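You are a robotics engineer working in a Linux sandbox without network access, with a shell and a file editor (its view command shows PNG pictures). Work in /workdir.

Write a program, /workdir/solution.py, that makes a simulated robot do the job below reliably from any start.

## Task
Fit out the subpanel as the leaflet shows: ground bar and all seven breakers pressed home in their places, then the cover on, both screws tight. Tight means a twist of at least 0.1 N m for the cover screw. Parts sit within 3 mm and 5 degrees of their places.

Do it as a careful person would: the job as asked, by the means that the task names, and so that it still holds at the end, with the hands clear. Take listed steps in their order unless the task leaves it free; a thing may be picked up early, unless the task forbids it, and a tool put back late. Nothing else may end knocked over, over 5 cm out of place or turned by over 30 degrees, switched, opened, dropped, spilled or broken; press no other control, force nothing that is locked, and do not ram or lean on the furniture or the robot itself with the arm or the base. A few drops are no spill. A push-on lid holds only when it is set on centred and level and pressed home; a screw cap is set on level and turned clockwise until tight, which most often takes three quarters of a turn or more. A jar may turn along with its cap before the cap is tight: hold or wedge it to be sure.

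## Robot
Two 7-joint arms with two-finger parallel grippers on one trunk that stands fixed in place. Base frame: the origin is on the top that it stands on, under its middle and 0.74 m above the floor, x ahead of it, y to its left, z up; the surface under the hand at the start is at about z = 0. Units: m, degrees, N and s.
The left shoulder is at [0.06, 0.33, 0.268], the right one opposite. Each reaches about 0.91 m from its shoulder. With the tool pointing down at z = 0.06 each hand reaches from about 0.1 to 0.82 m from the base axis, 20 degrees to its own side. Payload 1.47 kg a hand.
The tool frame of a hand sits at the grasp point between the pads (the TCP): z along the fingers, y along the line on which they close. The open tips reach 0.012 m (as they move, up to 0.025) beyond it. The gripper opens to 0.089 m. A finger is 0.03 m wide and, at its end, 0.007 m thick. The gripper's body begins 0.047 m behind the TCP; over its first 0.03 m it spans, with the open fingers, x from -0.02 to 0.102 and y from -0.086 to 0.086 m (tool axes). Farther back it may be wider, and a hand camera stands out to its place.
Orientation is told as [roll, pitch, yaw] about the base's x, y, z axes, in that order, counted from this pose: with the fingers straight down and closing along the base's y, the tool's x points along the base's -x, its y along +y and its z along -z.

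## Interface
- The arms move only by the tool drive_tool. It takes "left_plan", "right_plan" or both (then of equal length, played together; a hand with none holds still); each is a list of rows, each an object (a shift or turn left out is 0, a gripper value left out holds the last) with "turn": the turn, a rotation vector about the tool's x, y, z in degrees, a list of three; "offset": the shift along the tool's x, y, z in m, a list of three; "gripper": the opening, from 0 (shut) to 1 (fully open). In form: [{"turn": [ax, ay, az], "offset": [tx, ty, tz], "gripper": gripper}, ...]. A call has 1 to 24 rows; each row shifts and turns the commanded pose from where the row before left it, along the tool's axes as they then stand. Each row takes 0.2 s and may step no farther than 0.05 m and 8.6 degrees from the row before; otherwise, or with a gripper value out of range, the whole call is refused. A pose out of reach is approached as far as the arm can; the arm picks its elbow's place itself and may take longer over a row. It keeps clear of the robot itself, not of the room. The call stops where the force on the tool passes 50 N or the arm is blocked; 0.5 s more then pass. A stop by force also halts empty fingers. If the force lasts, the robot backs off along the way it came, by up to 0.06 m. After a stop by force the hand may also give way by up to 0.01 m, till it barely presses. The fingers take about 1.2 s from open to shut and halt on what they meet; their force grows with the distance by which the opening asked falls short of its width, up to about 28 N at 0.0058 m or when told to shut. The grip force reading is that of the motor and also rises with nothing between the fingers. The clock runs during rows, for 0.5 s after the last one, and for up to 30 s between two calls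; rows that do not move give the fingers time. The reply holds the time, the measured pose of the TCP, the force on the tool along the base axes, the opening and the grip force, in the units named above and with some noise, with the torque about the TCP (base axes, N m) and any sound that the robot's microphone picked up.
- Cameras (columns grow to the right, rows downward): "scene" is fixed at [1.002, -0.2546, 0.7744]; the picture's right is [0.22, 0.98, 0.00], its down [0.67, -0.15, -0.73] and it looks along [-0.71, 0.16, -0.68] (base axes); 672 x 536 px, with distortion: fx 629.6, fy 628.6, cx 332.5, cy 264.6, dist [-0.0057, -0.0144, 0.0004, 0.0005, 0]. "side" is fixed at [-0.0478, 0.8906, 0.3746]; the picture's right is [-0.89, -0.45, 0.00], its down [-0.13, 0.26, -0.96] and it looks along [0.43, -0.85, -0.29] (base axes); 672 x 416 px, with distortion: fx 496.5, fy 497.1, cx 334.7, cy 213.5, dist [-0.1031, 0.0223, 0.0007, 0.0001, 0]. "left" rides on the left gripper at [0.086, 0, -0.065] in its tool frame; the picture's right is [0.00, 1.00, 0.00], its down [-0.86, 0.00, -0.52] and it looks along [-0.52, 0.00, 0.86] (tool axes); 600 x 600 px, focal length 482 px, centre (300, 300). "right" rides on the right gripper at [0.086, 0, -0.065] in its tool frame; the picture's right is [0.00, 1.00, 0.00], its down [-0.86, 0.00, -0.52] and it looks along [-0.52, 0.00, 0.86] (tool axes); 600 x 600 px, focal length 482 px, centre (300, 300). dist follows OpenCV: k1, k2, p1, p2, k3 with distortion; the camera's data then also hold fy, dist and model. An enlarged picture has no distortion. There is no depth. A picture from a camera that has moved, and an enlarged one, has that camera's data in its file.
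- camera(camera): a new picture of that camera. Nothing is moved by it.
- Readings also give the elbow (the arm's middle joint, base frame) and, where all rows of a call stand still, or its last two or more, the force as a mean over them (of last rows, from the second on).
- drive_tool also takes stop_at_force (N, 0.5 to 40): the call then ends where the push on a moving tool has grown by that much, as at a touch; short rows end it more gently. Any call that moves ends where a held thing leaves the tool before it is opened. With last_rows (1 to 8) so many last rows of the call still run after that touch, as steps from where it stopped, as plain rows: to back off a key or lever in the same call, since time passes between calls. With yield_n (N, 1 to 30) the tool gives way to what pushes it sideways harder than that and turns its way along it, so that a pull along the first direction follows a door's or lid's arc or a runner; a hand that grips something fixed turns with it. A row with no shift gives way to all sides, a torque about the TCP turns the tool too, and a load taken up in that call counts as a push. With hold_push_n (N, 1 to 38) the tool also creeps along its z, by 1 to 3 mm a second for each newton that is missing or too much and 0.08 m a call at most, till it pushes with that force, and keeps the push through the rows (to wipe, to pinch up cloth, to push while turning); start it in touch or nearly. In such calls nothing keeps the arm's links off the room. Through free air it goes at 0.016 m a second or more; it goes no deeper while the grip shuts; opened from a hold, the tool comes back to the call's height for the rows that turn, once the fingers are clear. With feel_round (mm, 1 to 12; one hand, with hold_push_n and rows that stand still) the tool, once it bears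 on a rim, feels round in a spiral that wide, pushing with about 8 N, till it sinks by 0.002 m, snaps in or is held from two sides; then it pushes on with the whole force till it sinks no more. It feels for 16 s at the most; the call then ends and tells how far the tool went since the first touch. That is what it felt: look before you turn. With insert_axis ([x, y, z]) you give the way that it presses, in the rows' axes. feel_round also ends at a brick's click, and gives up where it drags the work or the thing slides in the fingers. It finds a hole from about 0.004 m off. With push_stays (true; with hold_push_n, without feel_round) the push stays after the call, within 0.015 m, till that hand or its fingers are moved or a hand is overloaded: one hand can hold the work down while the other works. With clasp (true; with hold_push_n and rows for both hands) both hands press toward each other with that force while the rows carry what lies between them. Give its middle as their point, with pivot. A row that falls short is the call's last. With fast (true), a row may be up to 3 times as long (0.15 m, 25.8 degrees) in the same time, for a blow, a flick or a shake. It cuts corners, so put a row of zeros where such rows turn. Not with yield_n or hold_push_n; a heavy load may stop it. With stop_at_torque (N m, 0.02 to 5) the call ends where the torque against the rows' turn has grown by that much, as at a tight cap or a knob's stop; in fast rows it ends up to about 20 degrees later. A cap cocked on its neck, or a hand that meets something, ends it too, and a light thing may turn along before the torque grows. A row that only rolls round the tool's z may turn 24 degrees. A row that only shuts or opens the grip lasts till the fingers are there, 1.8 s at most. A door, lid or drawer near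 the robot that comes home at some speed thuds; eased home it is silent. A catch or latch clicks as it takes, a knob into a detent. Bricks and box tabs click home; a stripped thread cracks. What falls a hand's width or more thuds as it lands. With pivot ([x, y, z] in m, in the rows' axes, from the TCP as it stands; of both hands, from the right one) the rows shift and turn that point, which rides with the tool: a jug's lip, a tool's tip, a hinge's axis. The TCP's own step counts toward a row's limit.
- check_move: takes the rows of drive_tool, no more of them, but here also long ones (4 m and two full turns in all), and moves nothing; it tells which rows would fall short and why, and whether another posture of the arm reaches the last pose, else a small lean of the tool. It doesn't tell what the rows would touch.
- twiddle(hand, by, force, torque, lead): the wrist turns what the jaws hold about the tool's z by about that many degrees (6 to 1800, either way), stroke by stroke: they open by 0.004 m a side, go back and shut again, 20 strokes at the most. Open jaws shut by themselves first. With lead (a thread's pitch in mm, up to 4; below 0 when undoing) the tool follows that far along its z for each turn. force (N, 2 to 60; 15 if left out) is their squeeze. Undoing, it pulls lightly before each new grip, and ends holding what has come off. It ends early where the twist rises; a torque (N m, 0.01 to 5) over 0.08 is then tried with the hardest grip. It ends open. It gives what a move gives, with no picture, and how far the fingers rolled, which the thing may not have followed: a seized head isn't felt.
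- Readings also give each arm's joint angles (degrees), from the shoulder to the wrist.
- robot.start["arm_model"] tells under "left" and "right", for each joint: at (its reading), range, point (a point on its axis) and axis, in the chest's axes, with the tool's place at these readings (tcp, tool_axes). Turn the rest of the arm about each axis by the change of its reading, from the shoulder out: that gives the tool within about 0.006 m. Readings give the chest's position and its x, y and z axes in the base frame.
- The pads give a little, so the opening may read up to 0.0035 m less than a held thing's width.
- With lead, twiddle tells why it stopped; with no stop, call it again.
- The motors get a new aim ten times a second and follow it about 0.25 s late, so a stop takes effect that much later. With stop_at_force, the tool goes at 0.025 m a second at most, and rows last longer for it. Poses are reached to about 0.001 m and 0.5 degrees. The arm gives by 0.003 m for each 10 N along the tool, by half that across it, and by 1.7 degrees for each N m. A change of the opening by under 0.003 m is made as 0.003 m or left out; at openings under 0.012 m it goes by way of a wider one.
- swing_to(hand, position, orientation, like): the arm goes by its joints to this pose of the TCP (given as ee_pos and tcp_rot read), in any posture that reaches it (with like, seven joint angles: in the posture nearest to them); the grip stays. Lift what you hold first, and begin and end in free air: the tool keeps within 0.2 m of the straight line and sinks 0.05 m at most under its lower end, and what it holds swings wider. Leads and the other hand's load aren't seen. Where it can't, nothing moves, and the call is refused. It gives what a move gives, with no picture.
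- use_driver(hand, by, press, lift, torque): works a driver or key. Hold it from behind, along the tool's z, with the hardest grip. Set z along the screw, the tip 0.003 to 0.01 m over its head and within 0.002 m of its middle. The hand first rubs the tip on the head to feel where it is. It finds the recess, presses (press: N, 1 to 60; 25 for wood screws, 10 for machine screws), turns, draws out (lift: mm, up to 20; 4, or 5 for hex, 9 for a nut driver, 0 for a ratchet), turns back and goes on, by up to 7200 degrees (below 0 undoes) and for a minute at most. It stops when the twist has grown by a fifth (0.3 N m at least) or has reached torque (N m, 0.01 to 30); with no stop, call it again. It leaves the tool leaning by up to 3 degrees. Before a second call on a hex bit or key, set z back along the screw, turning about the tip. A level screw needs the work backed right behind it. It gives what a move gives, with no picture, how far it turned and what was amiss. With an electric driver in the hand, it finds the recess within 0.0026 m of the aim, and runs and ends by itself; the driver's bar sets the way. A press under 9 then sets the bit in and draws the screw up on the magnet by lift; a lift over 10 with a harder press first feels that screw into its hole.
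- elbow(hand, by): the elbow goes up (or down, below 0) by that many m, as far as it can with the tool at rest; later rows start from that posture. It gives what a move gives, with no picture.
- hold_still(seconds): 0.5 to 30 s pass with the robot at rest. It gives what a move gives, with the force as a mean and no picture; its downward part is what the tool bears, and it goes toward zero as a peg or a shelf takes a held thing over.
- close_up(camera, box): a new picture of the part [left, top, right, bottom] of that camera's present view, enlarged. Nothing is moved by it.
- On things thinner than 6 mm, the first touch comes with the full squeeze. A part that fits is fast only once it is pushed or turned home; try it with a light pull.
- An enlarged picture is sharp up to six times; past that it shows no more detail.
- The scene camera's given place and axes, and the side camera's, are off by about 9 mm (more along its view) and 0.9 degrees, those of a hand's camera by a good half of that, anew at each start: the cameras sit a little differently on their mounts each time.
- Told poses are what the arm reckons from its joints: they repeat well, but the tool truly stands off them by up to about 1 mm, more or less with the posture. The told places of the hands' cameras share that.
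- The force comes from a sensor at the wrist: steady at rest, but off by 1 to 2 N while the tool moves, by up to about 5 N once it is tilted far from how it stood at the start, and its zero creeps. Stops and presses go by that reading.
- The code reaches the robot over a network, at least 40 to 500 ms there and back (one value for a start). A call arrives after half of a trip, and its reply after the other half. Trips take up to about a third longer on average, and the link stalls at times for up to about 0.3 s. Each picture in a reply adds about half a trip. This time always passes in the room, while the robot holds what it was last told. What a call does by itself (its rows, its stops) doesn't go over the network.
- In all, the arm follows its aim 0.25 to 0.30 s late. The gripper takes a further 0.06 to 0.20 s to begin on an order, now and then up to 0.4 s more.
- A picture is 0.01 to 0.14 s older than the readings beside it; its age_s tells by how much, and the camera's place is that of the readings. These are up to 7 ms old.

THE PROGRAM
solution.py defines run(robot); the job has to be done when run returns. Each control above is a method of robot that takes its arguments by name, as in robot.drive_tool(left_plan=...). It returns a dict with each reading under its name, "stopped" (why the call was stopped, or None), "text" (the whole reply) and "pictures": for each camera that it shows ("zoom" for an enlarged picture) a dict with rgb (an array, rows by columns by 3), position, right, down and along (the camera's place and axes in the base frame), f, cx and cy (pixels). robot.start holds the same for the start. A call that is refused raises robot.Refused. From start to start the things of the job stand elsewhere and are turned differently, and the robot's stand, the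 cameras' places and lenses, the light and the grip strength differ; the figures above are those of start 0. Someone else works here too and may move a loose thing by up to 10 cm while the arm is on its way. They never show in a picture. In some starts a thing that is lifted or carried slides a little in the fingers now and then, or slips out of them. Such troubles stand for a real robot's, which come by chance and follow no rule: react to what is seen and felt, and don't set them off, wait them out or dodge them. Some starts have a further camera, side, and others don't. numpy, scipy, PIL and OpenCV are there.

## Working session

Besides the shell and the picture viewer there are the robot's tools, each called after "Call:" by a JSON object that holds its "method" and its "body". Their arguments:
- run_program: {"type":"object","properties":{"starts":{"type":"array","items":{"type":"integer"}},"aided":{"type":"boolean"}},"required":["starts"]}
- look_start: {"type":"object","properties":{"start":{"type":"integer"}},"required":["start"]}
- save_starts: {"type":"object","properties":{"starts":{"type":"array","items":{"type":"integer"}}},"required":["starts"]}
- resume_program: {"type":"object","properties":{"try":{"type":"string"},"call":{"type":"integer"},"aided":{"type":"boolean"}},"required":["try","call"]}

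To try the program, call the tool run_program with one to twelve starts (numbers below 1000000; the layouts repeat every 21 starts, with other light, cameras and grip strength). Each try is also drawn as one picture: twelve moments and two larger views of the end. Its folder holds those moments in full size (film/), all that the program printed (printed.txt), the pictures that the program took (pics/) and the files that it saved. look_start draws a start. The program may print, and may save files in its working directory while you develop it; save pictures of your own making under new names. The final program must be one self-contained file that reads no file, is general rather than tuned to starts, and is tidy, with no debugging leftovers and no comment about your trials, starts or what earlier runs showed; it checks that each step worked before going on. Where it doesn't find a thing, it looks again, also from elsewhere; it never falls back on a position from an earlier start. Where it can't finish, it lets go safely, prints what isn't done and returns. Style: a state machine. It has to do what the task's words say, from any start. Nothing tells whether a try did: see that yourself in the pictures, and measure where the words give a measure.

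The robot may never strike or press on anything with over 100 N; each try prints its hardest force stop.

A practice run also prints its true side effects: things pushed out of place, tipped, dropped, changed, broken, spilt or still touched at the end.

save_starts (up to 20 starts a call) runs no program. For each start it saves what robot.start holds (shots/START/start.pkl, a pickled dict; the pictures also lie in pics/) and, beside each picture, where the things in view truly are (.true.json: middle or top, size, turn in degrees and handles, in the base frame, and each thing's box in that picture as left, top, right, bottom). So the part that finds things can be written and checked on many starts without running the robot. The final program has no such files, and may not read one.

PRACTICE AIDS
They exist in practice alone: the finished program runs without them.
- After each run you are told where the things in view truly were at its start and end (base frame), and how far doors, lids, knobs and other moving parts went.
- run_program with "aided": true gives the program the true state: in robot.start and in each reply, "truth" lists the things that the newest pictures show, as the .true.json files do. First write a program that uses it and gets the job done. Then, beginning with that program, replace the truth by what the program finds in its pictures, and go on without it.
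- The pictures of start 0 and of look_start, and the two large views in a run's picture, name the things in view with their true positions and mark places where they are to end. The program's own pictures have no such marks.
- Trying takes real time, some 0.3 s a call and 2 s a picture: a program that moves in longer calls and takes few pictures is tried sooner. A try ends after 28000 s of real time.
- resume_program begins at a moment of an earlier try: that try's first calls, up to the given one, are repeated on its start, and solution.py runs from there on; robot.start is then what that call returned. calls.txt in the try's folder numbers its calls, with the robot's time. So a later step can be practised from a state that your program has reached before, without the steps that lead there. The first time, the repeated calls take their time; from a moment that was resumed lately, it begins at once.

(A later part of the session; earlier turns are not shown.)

```bash
cd /workdir/dev/src; cat 10_geometry.py 20_shapes.py
```

```text
import contextlib
import functools
import itertools
from typing import NamedTuple

import cv2
import numpy as np
from scipy.sparse.csgraph import dijkstra
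from scipy.spatial.transform import Rotation

MM = 1e-3


# ------------------------------------------------------------------------------------------------
# Poses and boxes. A pose is a 4 x 4 matrix; most helpers also take stacks of them.
# ------------------------------------------------------------------------------------------------

def pose(rotation=None, position=(0, 0, 0)):
    T = np.eye(4)
    if rotation is not None:
        T[:3, :3] = rotation
    T[:3, 3] = position
    return T


def shift(x=0.0, y=0.0, z=0.0):
    return pose(None, (x, y, z))


def turn(axis, degrees):
    return pose(Rotation.from_euler(axis, degrees, degrees=True).as_matrix())


def nudge(step):
    """The pose of a small step: three shifts, then a rotation vector in radians."""
    return pose(Rotation.from_rotvec(step[3:]).as_matrix(), step[:3])


def inverse(T):
    return np.linalg.inv(T)


def apply(T, points):
    return np.asarray(points) @ T[:3, :3].T + T[:3, 3]


def raised(T, height):
    return shift(z=height) @ T


def heading(vector):
    return float(np.degrees(np.arctan2(vector[1], vector[0])))


def angle_between(A, B):
    cosine = (np.trace(A[:3, :3].T @ B[:3, :3]) - 1) / 2
    return float(np.degrees(np.arccos(np.clip(cosine, -1, 1))))


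def distance(A, B):
    return float(np.linalg.norm(A[:3, 3] - B[:3, 3]))


def tilt_of(T):
    """Degrees between a pose's z axis and the vertical."""
    return float(np.degrees(np.arccos(np.clip(T[2, 2], -1, 1))))


def between(A, B, share):
    spin = Rotation.from_matrix(A[:3, :3].T @ B[:3, :3]).as_rotvec()
    return pose(A[:3, :3] @ Rotation.from_rotvec(spin * share).as_matrix(),
                A[:3, 3] + share * (B[:3, 3] - A[:3, 3]))


DOWN = np.diag([-1.0, 1.0, -1.0, 1.0])     # the tool pointing down at zero roll, pitch and yaw
CORNERS = np.array(list(itertools.product((0, 1), repeat=3)))


def box_mm(x0, x1, y0, y1, z0, z1):
    return np.array([[x0, y0, z0], [x1, y1, z1]], float) * MM


def corners_of(boxes):
    """The eight corners of each box, given as [low, high]."""
    boxes = np.asarray(boxes)
    return boxes[..., :1, :] + CORNERS * (boxes[..., 1:, :] - boxes[..., :1, :])


class Solids:
    """A set of boxes, each standing at its own pose."""

    def __init__(self, items=()):
        items = [(T, box) for T, boxes in items for box in boxes]
        self.axes = np.array([T[:3, :3] for T, _ in items]).reshape(-1, 3, 3)
        self.centre = np.array([apply(T, box.mean(0)) for T, box in items]).reshape(-1, 3)
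        self.half = np.array([(box[1] - box[0]) / 2 for _, box in items]).reshape(-1, 3)

    def gap_to_points(self, points):
        """Distance from each point to the nearest box."""
        if not len(self.half):
            return np.full(points.shape[:-1], np.inf)
        flat = points.reshape(-1, 3)
        local = flat @ self.axes - np.einsum("mi,mij->mj", self.centre, self.axes)[:, None]
        outside = np.maximum(np.abs(local) - self.half[:, None], 0)
        return np.sqrt((outside ** 2).sum(-1).min(0)).reshape(points.shape[:-1])

    def gap_to_boxes(self, poses, boxes, enough=0.04):
        """Least gap, by separating axes, between these solids and `boxes` at each of `poses`."""
        gaps = np.full((len(poses), len(boxes)), enough)
        if not len(self.half):
            return gaps
        half = (boxes[:, 1] - boxes[:, 0]) / 2
        centre = np.einsum("nij,kj->nki", poses[:, :3, :3], boxes.mean(1)) + poses[:, None, :3, 3]
        local = centre.reshape(-1, 3) @ self.axes - np.einsum("mi,mij->mj", self.centre, self.axes)[:, None]
        rough = np.linalg.norm(np.maximum(np.abs(local) - self.half[:, None], 0), axis=-1)
        m, n, k = np.nonzero(rough.reshape(-1, *gaps.shape) < np.linalg.norm(half, axis=1) + enough)
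        if not len(m):
            return gaps
        t = local.reshape(len(self.half), *gaps.shape, 3)[m, n, k]
        R = self.axes[m].transpose(0, 2, 1) @ poses[n, :3, :3]
        size, a, b = np.abs(R), self.half[m], half[k]
        best = np.maximum((np.abs(t) - a - np.einsum("pij,pj->pi", size, b)).max(1),
                          (np.abs(np.einsum("pi,pij->pj", t, R)) - b - np.einsum("pi,pij->pj", a, size)).max(1))
        for i, j in itertools.product(range(3), repeat=2):
            i1, i2, j1, j2 = (i + 1) % 3, (i + 2) % 3, (j + 1) % 3, (j + 2) % 3
            apart = (np.abs(t[:, i2] * R[:, i1, j] - t[:, i1] * R[:, i2, j])
                     - a[:, i1] * size[:, i2, j] - a[:, i2] * size[:, i1, j]
                     - b[:, j1] * size[:, i, j2] - b[:, j2] * size[:, i, j1])
            length = np.hypot(R[:, i1, j], R[:, i2, j])
            best = np.maximum(best, np.where(length > 0.05, apart / np.maximum(length, 0.05), -1.0))
        np.minimum.at(gaps, (n, k), best)
        return gaps

    def hide(self, points, eye, slack=0.0003):
        """Which of the points a box hides from the eye."""
        if not len(self.half):
            return np.zeros(len(points), bool)
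        offset = np.einsum("mi,mij->mj", self.centre, self.axes)[:, None]
        start = points @ self.axes - offset
        ray = (eye - points) @ self.axes
        ray[np.abs(ray) < 1e-9] = 1e-9
        half = np.maximum(self.half[:, None] - slack, 1e-5)
        a, b = (-half - start) / ray, (half - start) / ray
        enter, leave = np.minimum(a, b).max(-1), np.maximum(a, b).min(-1)
        return ((enter < leave) & (leave > 0) & (enter < 1)).any(0)


# ------------------------------------------------------------------------------------------------
# The shapes of the parts and of the hand. Each part's frame is that of the panel once it is fitted:
# x towards the slot numbers, y towards slot 1, z up from the part's underside.
# ------------------------------------------------------------------------------------------------

def line_marks(a, b, spacing, bright=(0, 0, 0)):
    """Rows of [point, direction, way to the brighter side] along a straight edge."""
    a, b = np.asarray(a, float), np.asarray(b, float)
    length = np.linalg.norm(b - a)
    count = max(2, int(length / spacing))
    points = a + ((np.arange(count) + 1) / (count + 1))[:, None] * (b - a)
    return np.hstack([points, np.tile(np.r_[(b - a) / length, bright], (count, 1))])


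def rectangle_marks(x0, x1, y0, y1, z, spacing, inside=0):
    """A level rectangle (mm) whose inside is brighter (1), darker (-1) or either (0)."""
    corner = np.array([(x0, y0, z), (x1, y0, z), (x1, y1, z), (x0, y1, z)]) * MM
    inward = np.array([(0, 1, 0), (-1, 0, 0), (0, -1, 0), (1, 0, 0)])
    return np.vstack([line_marks(corner[i], corner[(i + 1) % 4], spacing * MM, inside * inward[i])
                      for i in range(4)])


def circle_marks(x, y, z, radius, count, inside=0):
    angle = np.arange(count) * 2 * np.pi / count
    outward = np.c_[np.cos(angle), np.sin(angle), 0 * angle]
    return np.hstack([(np.array([x, y, z]) + radius * outward) * MM,
                      np.cross((0, 0, 1), outward), -inside * outward])


def box_marks(box, spacing):
    corner = corners_of(box)
    return np.vstack([line_marks(corner[i], corner[j], spacing * MM)
                      for i, j in itertools.combinations(range(8), 2) if i ^ j in (1, 2, 4)])


UPWARD = {"+z": np.eye(4), "-z": turn("x", 180), "+y": turn("x", 90), "-y": turn("x", -90),
          "+x": turn("y", -90), "-x": turn("y", 90)}


class Shape:
    """The boxes that a thing fills, and the edges by which it is located."""

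    twin = None         # a turn that leaves the outline as it is, but not the way round
    ups = ("+z",)       # the axes that may be upward when it rests

    def __init__(self, boxes, marks=([],)):
        self.boxes = np.array(boxes)
        self.marks = np.vstack(marks)
        self.bounds = np.array([self.boxes[:, 0].min(0), self.boxes[:, 1].max(0)])
        self.middle = self.bounds.mean(0)
        self.radius = np.linalg.norm(self.bounds[1] - self.middle)

    def marks_from(self, eye):
        """The marks to use when the shape is seen from `eye`, given in its own frame."""
        return self.marks

    def evidence(self, shot, T, others):
        """How much the picture's colours speak for this pose rather than for one with the same outline."""
        return 0.0

    def lookalikes(self, T):
        """The resting poses that may be taken for this one from afar."""
        return [T]

    def joined(self, other, T):
        """This shape with another one fitted to it at pose T."""
        corners = apply(T, corners_of(other.boxes))
        marks = other.marks_from(np.array((0.0, 0.1, 1.0)))
        marks = np.hstack([apply(T, marks[:, :3]), marks[:, 3:6] @ T[:3, :3].T, marks[:, 6:] @ T[:3, :3].T])
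        return Shape(np.vstack([self.boxes, np.stack([corners.min(1), corners.max(1)], 1)]), [self.marks, marks])

    def resting(self, up, x=0.0, y=0.0, yaw=0.0):
        """The pose with the named axis ("+z", "-y", ...) upward and the middle above (x, y)."""
        tipped = UPWARD[up] @ shift(*-self.middle)
        return shift(x, y, -apply(tipped, corners_of(self.bounds))[:, 2].min()) @ turn("z", yaw) @ tipped

    def settled(self, T):
        """The resting pose nearest to this one."""
        def nearest(up):
            spin = T[:3, :3] @ self.resting(up)[:3, :3].T
            return self.resting(up, *apply(T, self.middle)[:2], heading((spin[0, 0] + spin[1, 1], spin[1, 0] - spin[0, 1])))
        return min(map(nearest, self.ups), key=lambda rest: angle_between(rest, T))


class ScrewShape(Shape):
    """A shank and a head, both round, so its marks are its outline as seen."""

    SIDES = ((2.75, 1.2, 20), (5.5, 20, 23))                        # radius, from z, to z (mm)
    RIMS = ((2.0, 0, -1), (2.7, 20, 1), (5.5, 20, -1), (5.5, 23, 1))    # radius, z, the way that it faces

    def __init__(self):
        super().__init__([box_mm(-2.0, 2.0, -2.0, 2.0, 0.5, 20), box_mm(-4.2, 4.2, -4.2, 4.2, 20.3, 23.3)])

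    def marks_from(self, eye):
        side = np.cross((0, 0, 1), eye)
        side /= np.linalg.norm(side)
        marks = [line_marks((radius * way + (0, 0, low)) * MM, (radius * way + (0, 0, high)) * MM, 0.8 * MM)
                 for radius, low, high in self.SIDES for way in (side, -side)]
        for radius, z, facing in self.RIMS:
            ring = circle_marks(0, 0, z, radius, 32)
            marks.append(ring[(ring[:, :2] @ eye[:2] < 0) == (facing * (eye[2] - z * MM) > 0)])
        if eye[2] > np.linalg.norm(eye[:2]) / 2:
            marks.append(circle_marks(0, 0, 24, 4.7, 32))
        return np.vstack(marks)

    def resting(self, up, x=0.0, y=0.0, yaw=0.0):
        """Lying on the edge of its head and on its tip, with the head towards `yaw`."""
        return shift(x, y, 4.25 * MM) @ turn("z", yaw) @ turn("y", 81.3) @ shift(*-self.middle)


class BarShape(Shape):
    """Its faces mirror the bench when seen at a slant, so only the one that faces the eye is used."""

    twin = shift(z=0.016) @ turn("y", 180)
    ups = ("+z", "-z", "+x", "-x")

    def __init__(self):
        box = box_mm(-6, 6, -55, 55, 0, 16)
        edges = [box_marks(box, spacing) for spacing in (4, 1.3)]
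        super().__init__([box], [edges[0][edges[0][:, 4] != 0], edges[1][edges[1][:, 4] == 0]]
                         + [circle_marks(0, y, 16.2, 3.3, 8) for y in np.linspace(-45, 45, 8)]
                         + [rectangle_marks(-3.1, 3.1, y - 3.1, y + 3.1, 0, 2) for y in (-40, 40)])

    def marks_from(self, eye):
        offset = eye - self.middle
        axis = np.argmax(np.abs(offset) * (1.0, 0.3, 1.0))
        level = self.bounds[int(offset[axis] > 0), axis]
        heads = 0.5 * MM if np.linalg.norm(offset) < 0.15 else 0.01 * MM      # they only show well from near by
        return self.marks[np.abs(self.marks[:, axis] - level) < heads]

    def evidence(self, shot, T, others):
        """The brass heads on its top are warmer than the gaps between them."""
        probes = apply(T, np.linspace((0, -45, 17), (0, 45, 17), 15) * MM)
        warmth = np.where(shot.sees(probes, Solids([(T, self.boxes), *others])), -shot.at(shot.cool, probes), np.nan)
        return np.nansum(np.clip(warmth[2:-1:2] - (warmth[1:-2:2] + warmth[3::2]) / 2, -0.1, 0.3) - 0.08)

    def lookalikes(self, T):
        return [self.resting(up, *apply(T, self.middle)[:2], heading(T[:3, 1]) - 90) for up in self.ups]


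class BreakerShape(Shape):
    """A dark body, a coloured cap, a toggle to one side and a white dot on the shoulder below it."""

    twin = turn("z", 180)
    ups = ("+z", "+y", "-y", "+x", "-x")

    def __init__(self, poles):
        half, toggle = np.array([12.3, 6.0]) + 14.0 * (poles - 1)
        boxes = [box_mm(-37, 37, -half, half, 0, 45), box_mm(-20, 20, -half, half, 45, 59.8),
                 box_mm(-11.8, -4.2, -toggle, toggle, 59.8, 69.7)]
        self.dots = np.array([(-29, 28 * pole - 14 * (poles - 1), 45) for pole in range(poles)]) * MM
        super().__init__(boxes, [box_marks(box, spacing) for box, spacing in zip(boxes, (4, 3, 3))]
                         + [circle_marks(*dot / MM, 1.7, 6, 1) for dot in self.dots])

    def evidence(self, shot, T, others):
        """The toggle hides the colour of what is behind it, and the dot is bright."""
        blockers = Solids([(T, self.boxes[:2]), *others])
        toggle = corners_of(self.boxes[2] + [[2 * MM], [-2 * MM]])
        total = 0.0
        for probes, measure in ((toggle, lambda c: -np.ptp(c, axis=1) / 2), (self.dots, lambda c: c.mean(1) / 6)):
            here, mirrored = apply(T, probes), apply(T @ self.twin, probes)
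            seen = shot.sees(here, blockers) & shot.sees(mirrored, blockers)
            total += np.mean(seen * (measure(shot.at(shot.soft, here)) - measure(shot.at(shot.soft, mirrored))))
        return total / 2


SLOT_PITCH = 0.028
RIM_HEIGHT = 0.058
BOSSES = ((-0.0685, 0.1245), (0.0685, -0.1245))


def panel_shape():
    walls = [box_mm(-82, -79, -135, 135, 0, 58), box_mm(79, 82, -135, 135, 0, 58),
             box_mm(-82, 82, -135, -132, 0, 58), box_mm(-82, 82, 132, 135, 0, 58)]
    inner = [box_mm(-70, -54, -60, 60, 0, 30), box_mm(-40, -38, -113, 113, 0, 26),
             box_mm(38, 40, -113, 113, 0, 26), box_mm(-79, 79, -132, 132, 0, 3),
             box_mm(-11, 11, -158, 158, 0, 6)]
    marks = [rectangle_marks(-82, 82, -135, 135, 58, 8), rectangle_marks(-79, 79, -132, 132, 58, 8, -1)]
    for x, y in np.array(BOSSES) / MM:
        inner.append(box_mm(x - 6, x + 6, y - 6, y + 6, 0, 58))
        marks += [circle_marks(x, y, 58, 7.9, 12, 1), circle_marks(x, y, 58, 2.1, 16, -1)]
    marks += [circle_marks(-62, y, 38, 2.1, 8, 1) for y in (-40, 40)]
    marks += [rectangle_marks(47.3, 60.0, y - 6.15, y + 6.15, 3.5, 5, 1) for y in np.arange(-98, 99, 28)]
    return Shape(walls + inner, marks)


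def cover_shape():
    half = np.array([box_mm(21.7, 86, -120.4, 139, 0, 2), box_mm(21.7, 64.4, -139, -119, 0, 2),
                     box_mm(72.6, 86, -139, -119, 0, 2), box_mm(63, 74, -139, -128.6, 0, 2),
                     box_mm(-23, 23, -139, -112.5, 0, 2)])
    plate = [*half, *np.sort(half * (-1, -1, 1), axis=1)]
    knob = box_mm(38.4, 51.4, -27.3, 27.3, 2, 21)
    marks = [rectangle_marks(-86, 86, -139, 139, 2, 8), rectangle_marks(-21.7, 21.7, -112.5, 112.5, 2, 8),
             rectangle_marks(-57, -28.8, -112.3, 112.3, 2, 8, 1), box_marks(knob, 5)]
    marks += [rectangle_marks(x - 4.1, x + 4.1, y - 4.1, y + 4.1, 2, 1.6) for x, y in np.array(BOSSES) / MM]
    return Shape(plate + [knob], marks)


class LeafletShape(Shape):
    """A leaning board on a foot. Its frame lies in its lower edge, z up the face and x into it."""

    def __init__(self):
        super().__init__([box_mm(0, 4, -210, 210, 0, 304), box_mm(0, 60, -210, 210, 0, 290)])

    def resting(self, up, x=0.0, y=0.0, yaw=0.0):
        return shift(x, y) @ turn("z", yaw) @ turn("y", 29.8)


SHAPES = {
    "panel": panel_shape(),
    "leaflet": LeafletShape(),
    "block": Shape([box_mm(-45, 45, -16, 16, 0, 14)]),
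    "cover": cover_shape(),
    "screw": ScrewShape(),
    "bar": BarShape(),
    "red": BreakerShape(2),
    "yellow": BreakerShape(1),
    "blue": BreakerShape(1),
    "green": BreakerShape(1),
}

OPEN = 0.0889
CAMERA_MOUNT = pose(np.array([[0, 1, 0], [-0.8567, 0, -0.5158], [-0.5158, 0, 0.8567]]).T, (0.086, 0, -0.065))
CAMERA_LEAN = 31.05      # degrees between the camera's axis and the tool's


def tip_reach(opening):
    """How far the finger tips reach beyond the TCP: the fingers swing on 55 mm links."""
    return float(np.sqrt(0.055 ** 2 - (opening / 2 - 0.009) ** 2) - 0.0299)


def finger_boxes(opening):
    """Pairs of boxes, from the tips back to the knuckles."""
    w, tip = opening / 2 / MM, tip_reach(opening) / MM
    right = [box_mm(-15, 15, w, w + 7, tip - 7.5, tip), box_mm(-15, 15, w, w + 14, tip - 42, tip - 7.5),
             box_mm(-16, 16, w, w + 23, tip - 50, tip - 42), box_mm(-16, 16, w - 5, w + 33, tip - 58, tip - 50),
             box_mm(-17, 17, 10, w + 45, -95, tip - 58)]
    return np.array([side for box in right for side in (box, box[::-1] * (0, -1, 0) + box * (1, 0, 1))])


HAND_BODY = np.array([box_mm(-26, 26, -48, 48, -77, -47), box_mm(-38, 38, -52, 52, -155, -77),
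                      box_mm(-56, -20, -20, 20, -118, -70), box_mm(68, 104, -17, 17, -92, -52),
                      box_mm(30, 75, -6, 6, -128, -80), box_mm(-46, 46, -56, 56, -215, -155)])


def hand_boxes(opening):
    return np.vstack([finger_boxes(opening), HAND_BODY])
```

```bash
cd /workdir/dev/src; cat 30_arm.py 40_shot.py 41_thing.py
```

```text
# ------------------------------------------------------------------------------------------------
# Arm kinematics, for many postures at once. Joint angles are in radians.
# ------------------------------------------------------------------------------------------------

FOLDING = np.radians([0, 0, 0, 5, 0, 0, 0])     # the elbow may fold right up to its limit


def skew(v):
    return np.array([[0, -v[2], v[1]], [v[2], 0, -v[0]], [-v[1], v[0], 0]])


class Arm:
    def __init__(self, name, start):
        model = start["arm_model"][name]
        chest = pose(np.array(start["chest axes"], float).T, start["chest position"])
        self.name = name
        self.reference = np.radians(model["at"])
        self.limits = np.radians(model["range"])
        self.points = apply(chest, model["point"])
        self.axes = np.array(model["axis"]) @ chest[:3, :3].T
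        self.axes /= np.linalg.norm(self.axes, axis=1, keepdims=True)
        self.skews = np.array([skew(axis) for axis in self.axes])
        self.tool = chest @ pose(Rotation.from_matrix(np.array(model["tool_axes"]).T).as_matrix(), model["tcp"])
        self.shoulder = self.points[0]
        self.handed = np.sign(self.axes[0, 2])
        self.ball_link, self.ball_centre, self.ball_radius = self._balls()

    def _balls(self):
        """Balls that enclose the links from the shoulder to the flange."""
        shoulder, _, upper, elbow, wrist, _, flange = self.points
        forearm = wrist + self.axes[4] * ((elbow - wrist) @ self.axes[4])
        knuckle = flange + self.axes[6] * ((wrist - flange) @ self.axes[6])
        balls = [(1, shoulder + share * (upper - shoulder), 0.075) for share in (0.0, 0.35, 0.7)]
        balls += [(2, elbow, 0.095)]
        balls += [(3, forearm + share * (wrist - forearm), 0.062) for share in (0.1, 0.33, 0.56, 0.78)]
        balls += [(4, wrist, 0.07), (5, knuckle, 0.058), (5, (knuckle + flange) / 2, 0.052)]
        return tuple(np.array(column) for column in zip(*balls))

    def _links(self, q):
        """Rotation and shift of each link from the reference posture."""
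        change = q - self.reference
        R, p = np.broadcast_to(np.eye(3), (len(q), 3, 3)), np.zeros((len(q), 3))
        rotations, shifts = [], []
        for K, point, angle in zip(self.skews, self.points, change.T):
            own = np.eye(3) + np.sin(angle)[:, None, None] * K + (1 - np.cos(angle))[:, None, None] * (K @ K)
            turned = R @ own
            R, p = turned, p + R @ point - turned @ point
            rotations.append(R)
            shifts.append(p)
        return np.stack(rotations, 1), np.stack(shifts, 1)

    def _tool_of(self, R, p):
        T = np.tile(np.eye(4), (len(R), 1, 1))
        T[:, :3, :3] = R[:, 6] @ self.tool[:3, :3]
        T[:, :3, 3] = R[:, 6] @ self.tool[:3, 3] + p[:, 6]
        return T

    def layout(self, q):
        """The tool's poses and the centres of the arm's balls."""
        R, p = self._links(q)
        balls = np.einsum("nkij,kj->nki", R[:, self.ball_link], self.ball_centre) + p[:, self.ball_link]
        return self._tool_of(R, p), balls

    def solve(self, targets, q, rounds=25):
        """Damped least squares from the postures q. Gives the postures and which of them got there."""
        low, high = self.limits.T
        for step in range(rounds + 1):
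            R, p = self._links(q)
            T = self._tool_of(R, p)
            twist = Rotation.from_matrix(targets[:, :3, :3] @ T[:, :3, :3].transpose(0, 2, 1)).as_rotvec()
            error = np.hstack([targets[:, :3, 3] - T[:, :3, 3], 0.25 * twist])
            size = np.linalg.norm(error, axis=1)
            if step == rounds or size.max() < 1e-4:
                return q, size < 5e-4
            axes = np.einsum("nkij,kj->nki", R, self.axes)
            points = np.einsum("nkij,kj->nki", R, self.points) + p
            J = np.concatenate([np.cross(axes, T[:, None, :3, 3] - points), 0.25 * axes], axis=2)
            damping = (1e-5 + 0.05 * size ** 2)[:, None, None] * np.eye(6)
            move = (J @ np.linalg.solve(J.transpose(0, 2, 1) @ J + damping, error[..., None]))[..., 0]
            move *= np.minimum(1, 0.5 / np.maximum(np.abs(move).max(1, keepdims=True), 1e-9))
            q = q + move
            q[:, ::2] = (q[:, ::2] + np.pi) % (2 * np.pi) - np.pi
            q[:, 1::2] = np.clip(q[:, 1::2], low[1::2], high[1::2])

    def seeds(self, targets, swivel, flipped=False):
        """Elbow-up postures that nearly reach the targets, with the upper arm rolled by `swivel`."""
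        upper, fore = 0.2977, 0.3512
        wrist = targets[:, :3, 3] - 0.247 * targets[:, :3, 2] - self.shoulder
        out = np.maximum(np.hypot(wrist[:, 0], wrist[:, 1]) + 0.06 * targets[:, 2, 2], 0.05)
        span = np.clip(np.hypot(out, wrist[:, 2]), 0.12, 0.63)
        bend = np.arccos((upper ** 2 + fore ** 2 - span ** 2) / (2 * upper * fore))
        lift = np.arccos((upper ** 2 + span ** 2 - fore ** 2) / (2 * upper * span))
        q = np.zeros((len(targets), 7))
        q[:, 0] = np.arctan2(wrist[:, 1], wrist[:, 0]) - swivel
        q[:, 1] = np.pi / 2 - np.arctan2(wrist[:, 2], out) - lift - 0.177
        q[:, 2] = swivel
        q[:, 3] = np.pi + 0.4 - bend
        forearm = (Rotation.from_euler("ZYZ", q[:, :3]) * Rotation.from_rotvec(q[:, 3:4] * (0, 1, 0))).as_matrix()
        rest = forearm.transpose(0, 2, 1) @ targets[:, :3, :3] * (-1, -1, 1)
        q[:, 4] = np.arctan2(rest[:, 1, 2], rest[:, 0, 2])
        q[:, 5] = np.arccos(np.clip(rest[:, 2, 2], -1, 1))
        q[:, 6] = np.arctan2(rest[:, 2, 1], -rest[:, 2, 0])
        if flipped:
            q[:, 4:] = q[:, 4:] * (1, -1, 1) + (np.pi, 0, np.pi)
        q[:, ::2] = (q[:, ::2] * self.handed + np.pi) % (2 * np.pi) - np.pi
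        return q

    def strain(self, q):
        """How awkward postures are: twisted, near a limit or near a singularity. Infinite if unusable."""
        room = np.degrees(np.minimum(q - self.limits[:, 0], self.limits[:, 1] - q + FOLDING)).min(1)
        back, elbow, wrist = np.degrees([-q[:, 1], q[:, 3], np.abs(q[:, 5])])
        cost = (0.25 * q[:, 2] ** 2 + 0.2 * q[:, 4] ** 2 + 0.03 * q[:, 6] ** 2 + 0.5 * (q[:, 5] < 0)
                + (np.maximum(25 - room, 0) / 15) ** 2 + (np.maximum(60 - elbow, 0) / 20) ** 2
                + (np.maximum(25 - wrist, 0) / 15) ** 2 + (np.maximum(back - 50, 0) / 10) ** 2)
        return np.where((room > 6) & (elbow > 33) & (wrist > 8), cost, np.inf)


# ------------------------------------------------------------------------------------------------
# Pictures, and the fitting of known shapes to their edges
# ------------------------------------------------------------------------------------------------

def blurred(image, sigma):
    return cv2.GaussianBlur(image, (0, 0), sigma)


class Shot:
    """One picture of a hand camera, with the pose of the hand that took it."""

    def __init__(self, picture, hand, tcp, opening, arms=()):
        told = Rotation.from_matrix(np.array([picture["right"], picture["down"], picture["along"]]).T)
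        self.hand = hand
        self.tool = pose(told.as_matrix() @ CAMERA_MOUNT[:3, :3].T, tcp)
        self.rgb = np.asarray(picture["rgb"])
        self.focal = float(picture["f"])
        self.centre = np.array([picture["cx"], picture["cy"]], float)
        self.size = np.array(self.rgb.shape[1::-1])
        margin = np.array([[-1.5 * MM], [1.5 * MM]])
        self.robot = Solids([(self.tool, finger_boxes(opening)[:6] + margin), *arms])

    def soft(self):
        return blurred(np.sqrt(self.rgb.astype(np.float32) + 4), 0.8)

    def level(self):
        return np.log(blurred(self.rgb.astype(np.float32), 1.0) + 10)

    @property
    def bright(self):
        return self.level[..., 1].copy()

    def cool(self):
        """Blue over red: high on grey things and low on wood, in light and in shade alike."""
        return self.level[..., 2] - self.level[..., 0]

    def inky(self):
        """High on dark plastic. Shade makes wood darker but also warmer, which cancels here."""
        return 2 * self.cool - self.bright

    @property
    def camera(self):
        return self.tool @ self.hand.mount

    def project(self, points):
        camera = self.camera
        local = (np.asarray(points) - camera[:3, 3]) @ camera[:3, :3]
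        return local[..., :2] / np.maximum(local[..., 2:], 1e-3) * self.focal + self.centre

    def rays(self, pixels):
        flat = (np.asarray(pixels, float) - self.centre) / self.focal
        return np.concatenate([flat, np.ones_like(flat[..., :1])], -1) @ self.camera[:3, :3].T

    def on_level(self, pixels, height):
        """Where the rays through these pixels meet the level plane at this height."""
        eye, rays = self.camera[:3, 3], self.rays(pixels)
        return eye + rays * ((height - eye[2]) / np.minimum(rays[..., 2:], -0.02))

    def at(self, image, points):
        """The values of one of this picture's images at points in space."""
        return sample(image, self.project(points)[None])[0]

    def inside(self, pixels, border=0.0):
        return ((pixels > border) & (pixels < self.size - border)).all(-1)

    def sees(self, points, blockers=None, border=4.0):
        eye = self.camera[:3, 3]
        seen = self.inside(self.project(points), border) & ~self.robot.hide(points, eye)
        return seen if blockers is None else seen & ~blockers.hide(points, eye)


def sample(image, pixels):
    """Bilinear samples of an image at an array of pixel positions (rows by columns by 2)."""
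    grid = (pixels - 0.5).astype(np.float32)
    return cv2.remap(image, grid[..., 0], grid[..., 1], cv2.INTER_LINEAR, borderMode=cv2.BORDER_REPLICATE)


class Edges:
    """The picture edges found near the visible marks of a shape at pose T.

    For each mark: `point` in the base frame, `miss` in pixels, and `slope`, by which the miss
    shrinks when the point moves.
    """

    def __init__(self, shot, shape, T, radius, blockers):
        marks = shape.marks_from(apply(inverse(T), shot.camera[:3, 3]))
        points = apply(T, marks[:, :3])
        seen = shot.sees(points, blockers, radius + 2)
        points, marks = points[seen], marks[seen]
        self.visible = len(points)
        self.point, self.slope, self.miss = np.zeros((0, 3)), np.zeros((0, 3)), np.zeros(0)
        if not self.visible:
            return
        pixel = shot.project(points)
        moves = np.stack([(shot.project(points + 1e-5 * axis) - pixel) / 1e-5 for axis in np.eye(3)], -1)
        along = np.einsum("nij,nj->ni", moves, marks[:, 3:6] @ T[:3, :3].T)
        along /= np.maximum(np.linalg.norm(along, axis=1, keepdims=True), 1e-9)
        across = along[:, ::-1] * (-1, 1)
        slope = np.einsum("ni,nij->nj", across, moves)
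        sign = np.sign(np.einsum("ni,ni->n", slope, marks[:, 6:9] @ T[:3, :3].T))

        steps = np.arange(-radius - 1.0, radius + 1.01, 0.5)
        line = pixel[:, None] + steps[None, :, None] * across[:, None]
        profile = sum(sample(shot.soft, line + side * along[:, None]) for side in (-2, -1, 0, 1, 2)) / 5
        change = profile[:, 2:] - profile[:, :-2]
        strength = np.linalg.norm(change, axis=2) * (sign[:, None] * change.sum(2) >= 0)
        left, middle, right = strength[:, :-2], strength[:, 1:-1], strength[:, 2:]
        steps = steps[2:-2]
        peaks = np.where((middle >= left) & (middle > right) & (middle > 0.22), np.sqrt(middle), 0)
        best = (peaks * np.exp(-0.4 * (steps / radius) ** 2)).argmax(1)
        rows = np.arange(len(best))
        found = peaks[rows, best] > 0
        a, b, c = left[rows, best], middle[rows, best], right[rows, best]
        miss = steps[best] + 0.25 * (a - c) / np.minimum(a - 2 * b + c, -1e-6)
        self.point, self.slope, self.miss = points[found], slope[found], miss[found]

    def rows(self, frame):
        """How each miss shrinks under a small step (shift, turn) of the shape in this frame."""
        slope = self.slope @ frame[:3, :3]
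        return np.hstack([slope, np.cross(apply(inverse(frame), self.point), slope)])


def robust_step(rows, miss, so_far, sigma, scale):
    """The step that best explains the misses, given a prior of `sigma` on the whole step."""
    step, weight = np.zeros(len(sigma)), np.ones(len(miss))
    for width in (3.0, 2.0, 1.4, 1.0, 1.0):
        weight = 1 / (1 + ((miss - rows @ step) / (width * scale)) ** 2) ** 2
        weight /= max(scale, 1.0) ** 2
        normal = rows.T @ (rows * weight[:, None]) + np.diag(1 / sigma ** 2)
        step = np.linalg.solve(normal, rows.T @ (weight * miss) - so_far / sigma ** 2)
    return step


def spread(x, y, z, roll, pitch, yaw):
    """A prior on a step, from mm and degrees."""
    return np.r_[np.array([x, y, z]) * MM, np.radians([roll, pitch, yaw])]


LYING = spread(20, 20, 0.05, 0.02, 0.02, 20)


NEAR, WIDE = (6, 4, 2.5, 2), (13, 9, 6, 4, 2.5, 2)


def fit(shape, T, shots, sigma=LYING, frame=None, radii=WIDE[1:], others=()):
    """Refine a pose by the edges. Gives the pose and the share of visible marks that lie on an edge.

    The edges are sought within each of `radii` in turn: in pixels, or in quarter mm where that is more.
    """
    frame = shift(*apply(T, shape.middle)) if frame is None else frame
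    unit = max([1.0] + [shot.focal * 0.25 * MM / distance(shot.camera, frame) for shot in shots])
    so_far, share = np.zeros(6), 0.0
    for radius in radii:
        blockers = Solids([(T, shape.boxes), *others])
        edges = [Edges(shot, shape, T, radius * unit, blockers) for shot in shots]
        miss = np.concatenate([e.miss for e in edges]) / unit
        if len(miss) < 8:
            return T, 0.0
        rows = np.vstack([e.rows(frame) for e in edges]) / unit
        step = robust_step(rows, miss, so_far, sigma, max(radius / 3, 0.7))
        so_far += step
        T = frame @ nudge(step) @ inverse(frame) @ T
        share = np.sum(np.abs(miss - rows @ step) < 1.2) / sum(e.visible for e in edges)
    return T, float(share)


def best_fit(shape, poses, shots, others):
    """The fit, from one of these resting poses, that edges and colours bear out best."""
    radii = (16, 13, *WIDE) if shape.radius > 0.1 else WIDE[1:]
    fits = [fit(shape, T, shots, radii=radii, others=others) for T in poses]
    return max(fits, key=lambda found: found[1] + 0.3 * sum(shape.evidence(shot, found[0], others) for shot in shots))


def calibrate(hand, panel, shots, others=()):
    """Find how the hand's camera truly sits, and where the panel stands, from several views of it."""
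    shape = SHAPES["panel"]
    sigma = np.r_[spread(20, 20, 0.3, 0.05, 0.05, 10), spread(6, 6, 6, 1, 1, 1),
                  np.tile(spread(0.1, 0.1, 0.1, 0.01, 0.01, 0.01), len(shots))]
    so_far, share = np.zeros(len(sigma)), 0.0
    # Each view is first fitted freely, so that its edges are matched whatever the mount's error.
    loose = spread(8, 8, 8, 1, 1, 2)
    seen = [fit(shape, panel, [shot], loose, radii=(16, 12, 8, 5, 3, 2), others=others) for shot in shots]
    seen = [inverse(shot.camera) @ T for shot, (T, _) in zip(shots, seen)]
    for _ in range(3):
        blocks, misses, visible = [], [], 0
        for k, shot in enumerate(shots):
            T = shot.camera @ seen[k]
            edges = Edges(shot, shape, T, 2, Solids([(T, shape.boxes), *others]))
            own = 12 + 6 * k
            expected = shot.camera @ inverse(nudge(so_far[own:own + 6])) @ inverse(shot.camera) @ panel
            moved = apply(expected @ inverse(T), edges.point) - edges.point
            block = np.zeros((len(edges.miss), len(sigma)))
            block[:, :6] = edges.rows(panel)
            block[:, 6:12] = block[:, own:own + 6] = -edges.rows(shot.camera)
            blocks.append(block)
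            misses.append(edges.miss - np.einsum("ni,ni->n", edges.slope, moved))
            visible += edges.visible
        rows, miss = np.vstack(blocks), np.concatenate(misses)
        step = robust_step(rows, miss, so_far, sigma, max(np.median(np.abs(miss)), 0.7))
        so_far += step
        panel, hand.mount = panel @ nudge(step[:6]), hand.mount @ nudge(step[6:12])
        share = np.sum(np.abs(miss - rows @ step) < 1.2) / max(visible, 1)
    return panel, float(share)


BREAKERS = ("red", "yellow", "blue", "green")
NAMES = {"bar": "ground bar", **{colour: f"{colour} breaker" for colour in BREAKERS}}


class Thing:
    """Something on the bench or in a hand, at pose T."""

    def __init__(self, kind, T):
        self.kind, self.shape, self.T = kind, SHAPES[kind], T
        self.trust = 0.0        # how much the pictures so far speak for its way round

    @property
    def name(self):
        return NAMES.get(self.kind, self.kind)

    @property
    def middle(self):
        return apply(self.T, self.shape.middle)

    @property
    def solid(self):
        return self.T, self.shape.boxes

    def settle(self, shots, others):
        """Weigh what these pictures say of its way round."""
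        if self.shape.twin is None:
            return
        twin, evidence = self.T @ self.shape.twin, self.shape.evidence
        trust = self.trust + sum(evidence(shot, self.T, others) - evidence(shot, twin, others) for shot in shots)
        self.T, self.trust = twin if trust < 0 else self.T, min(abs(trust), 1.0)
```

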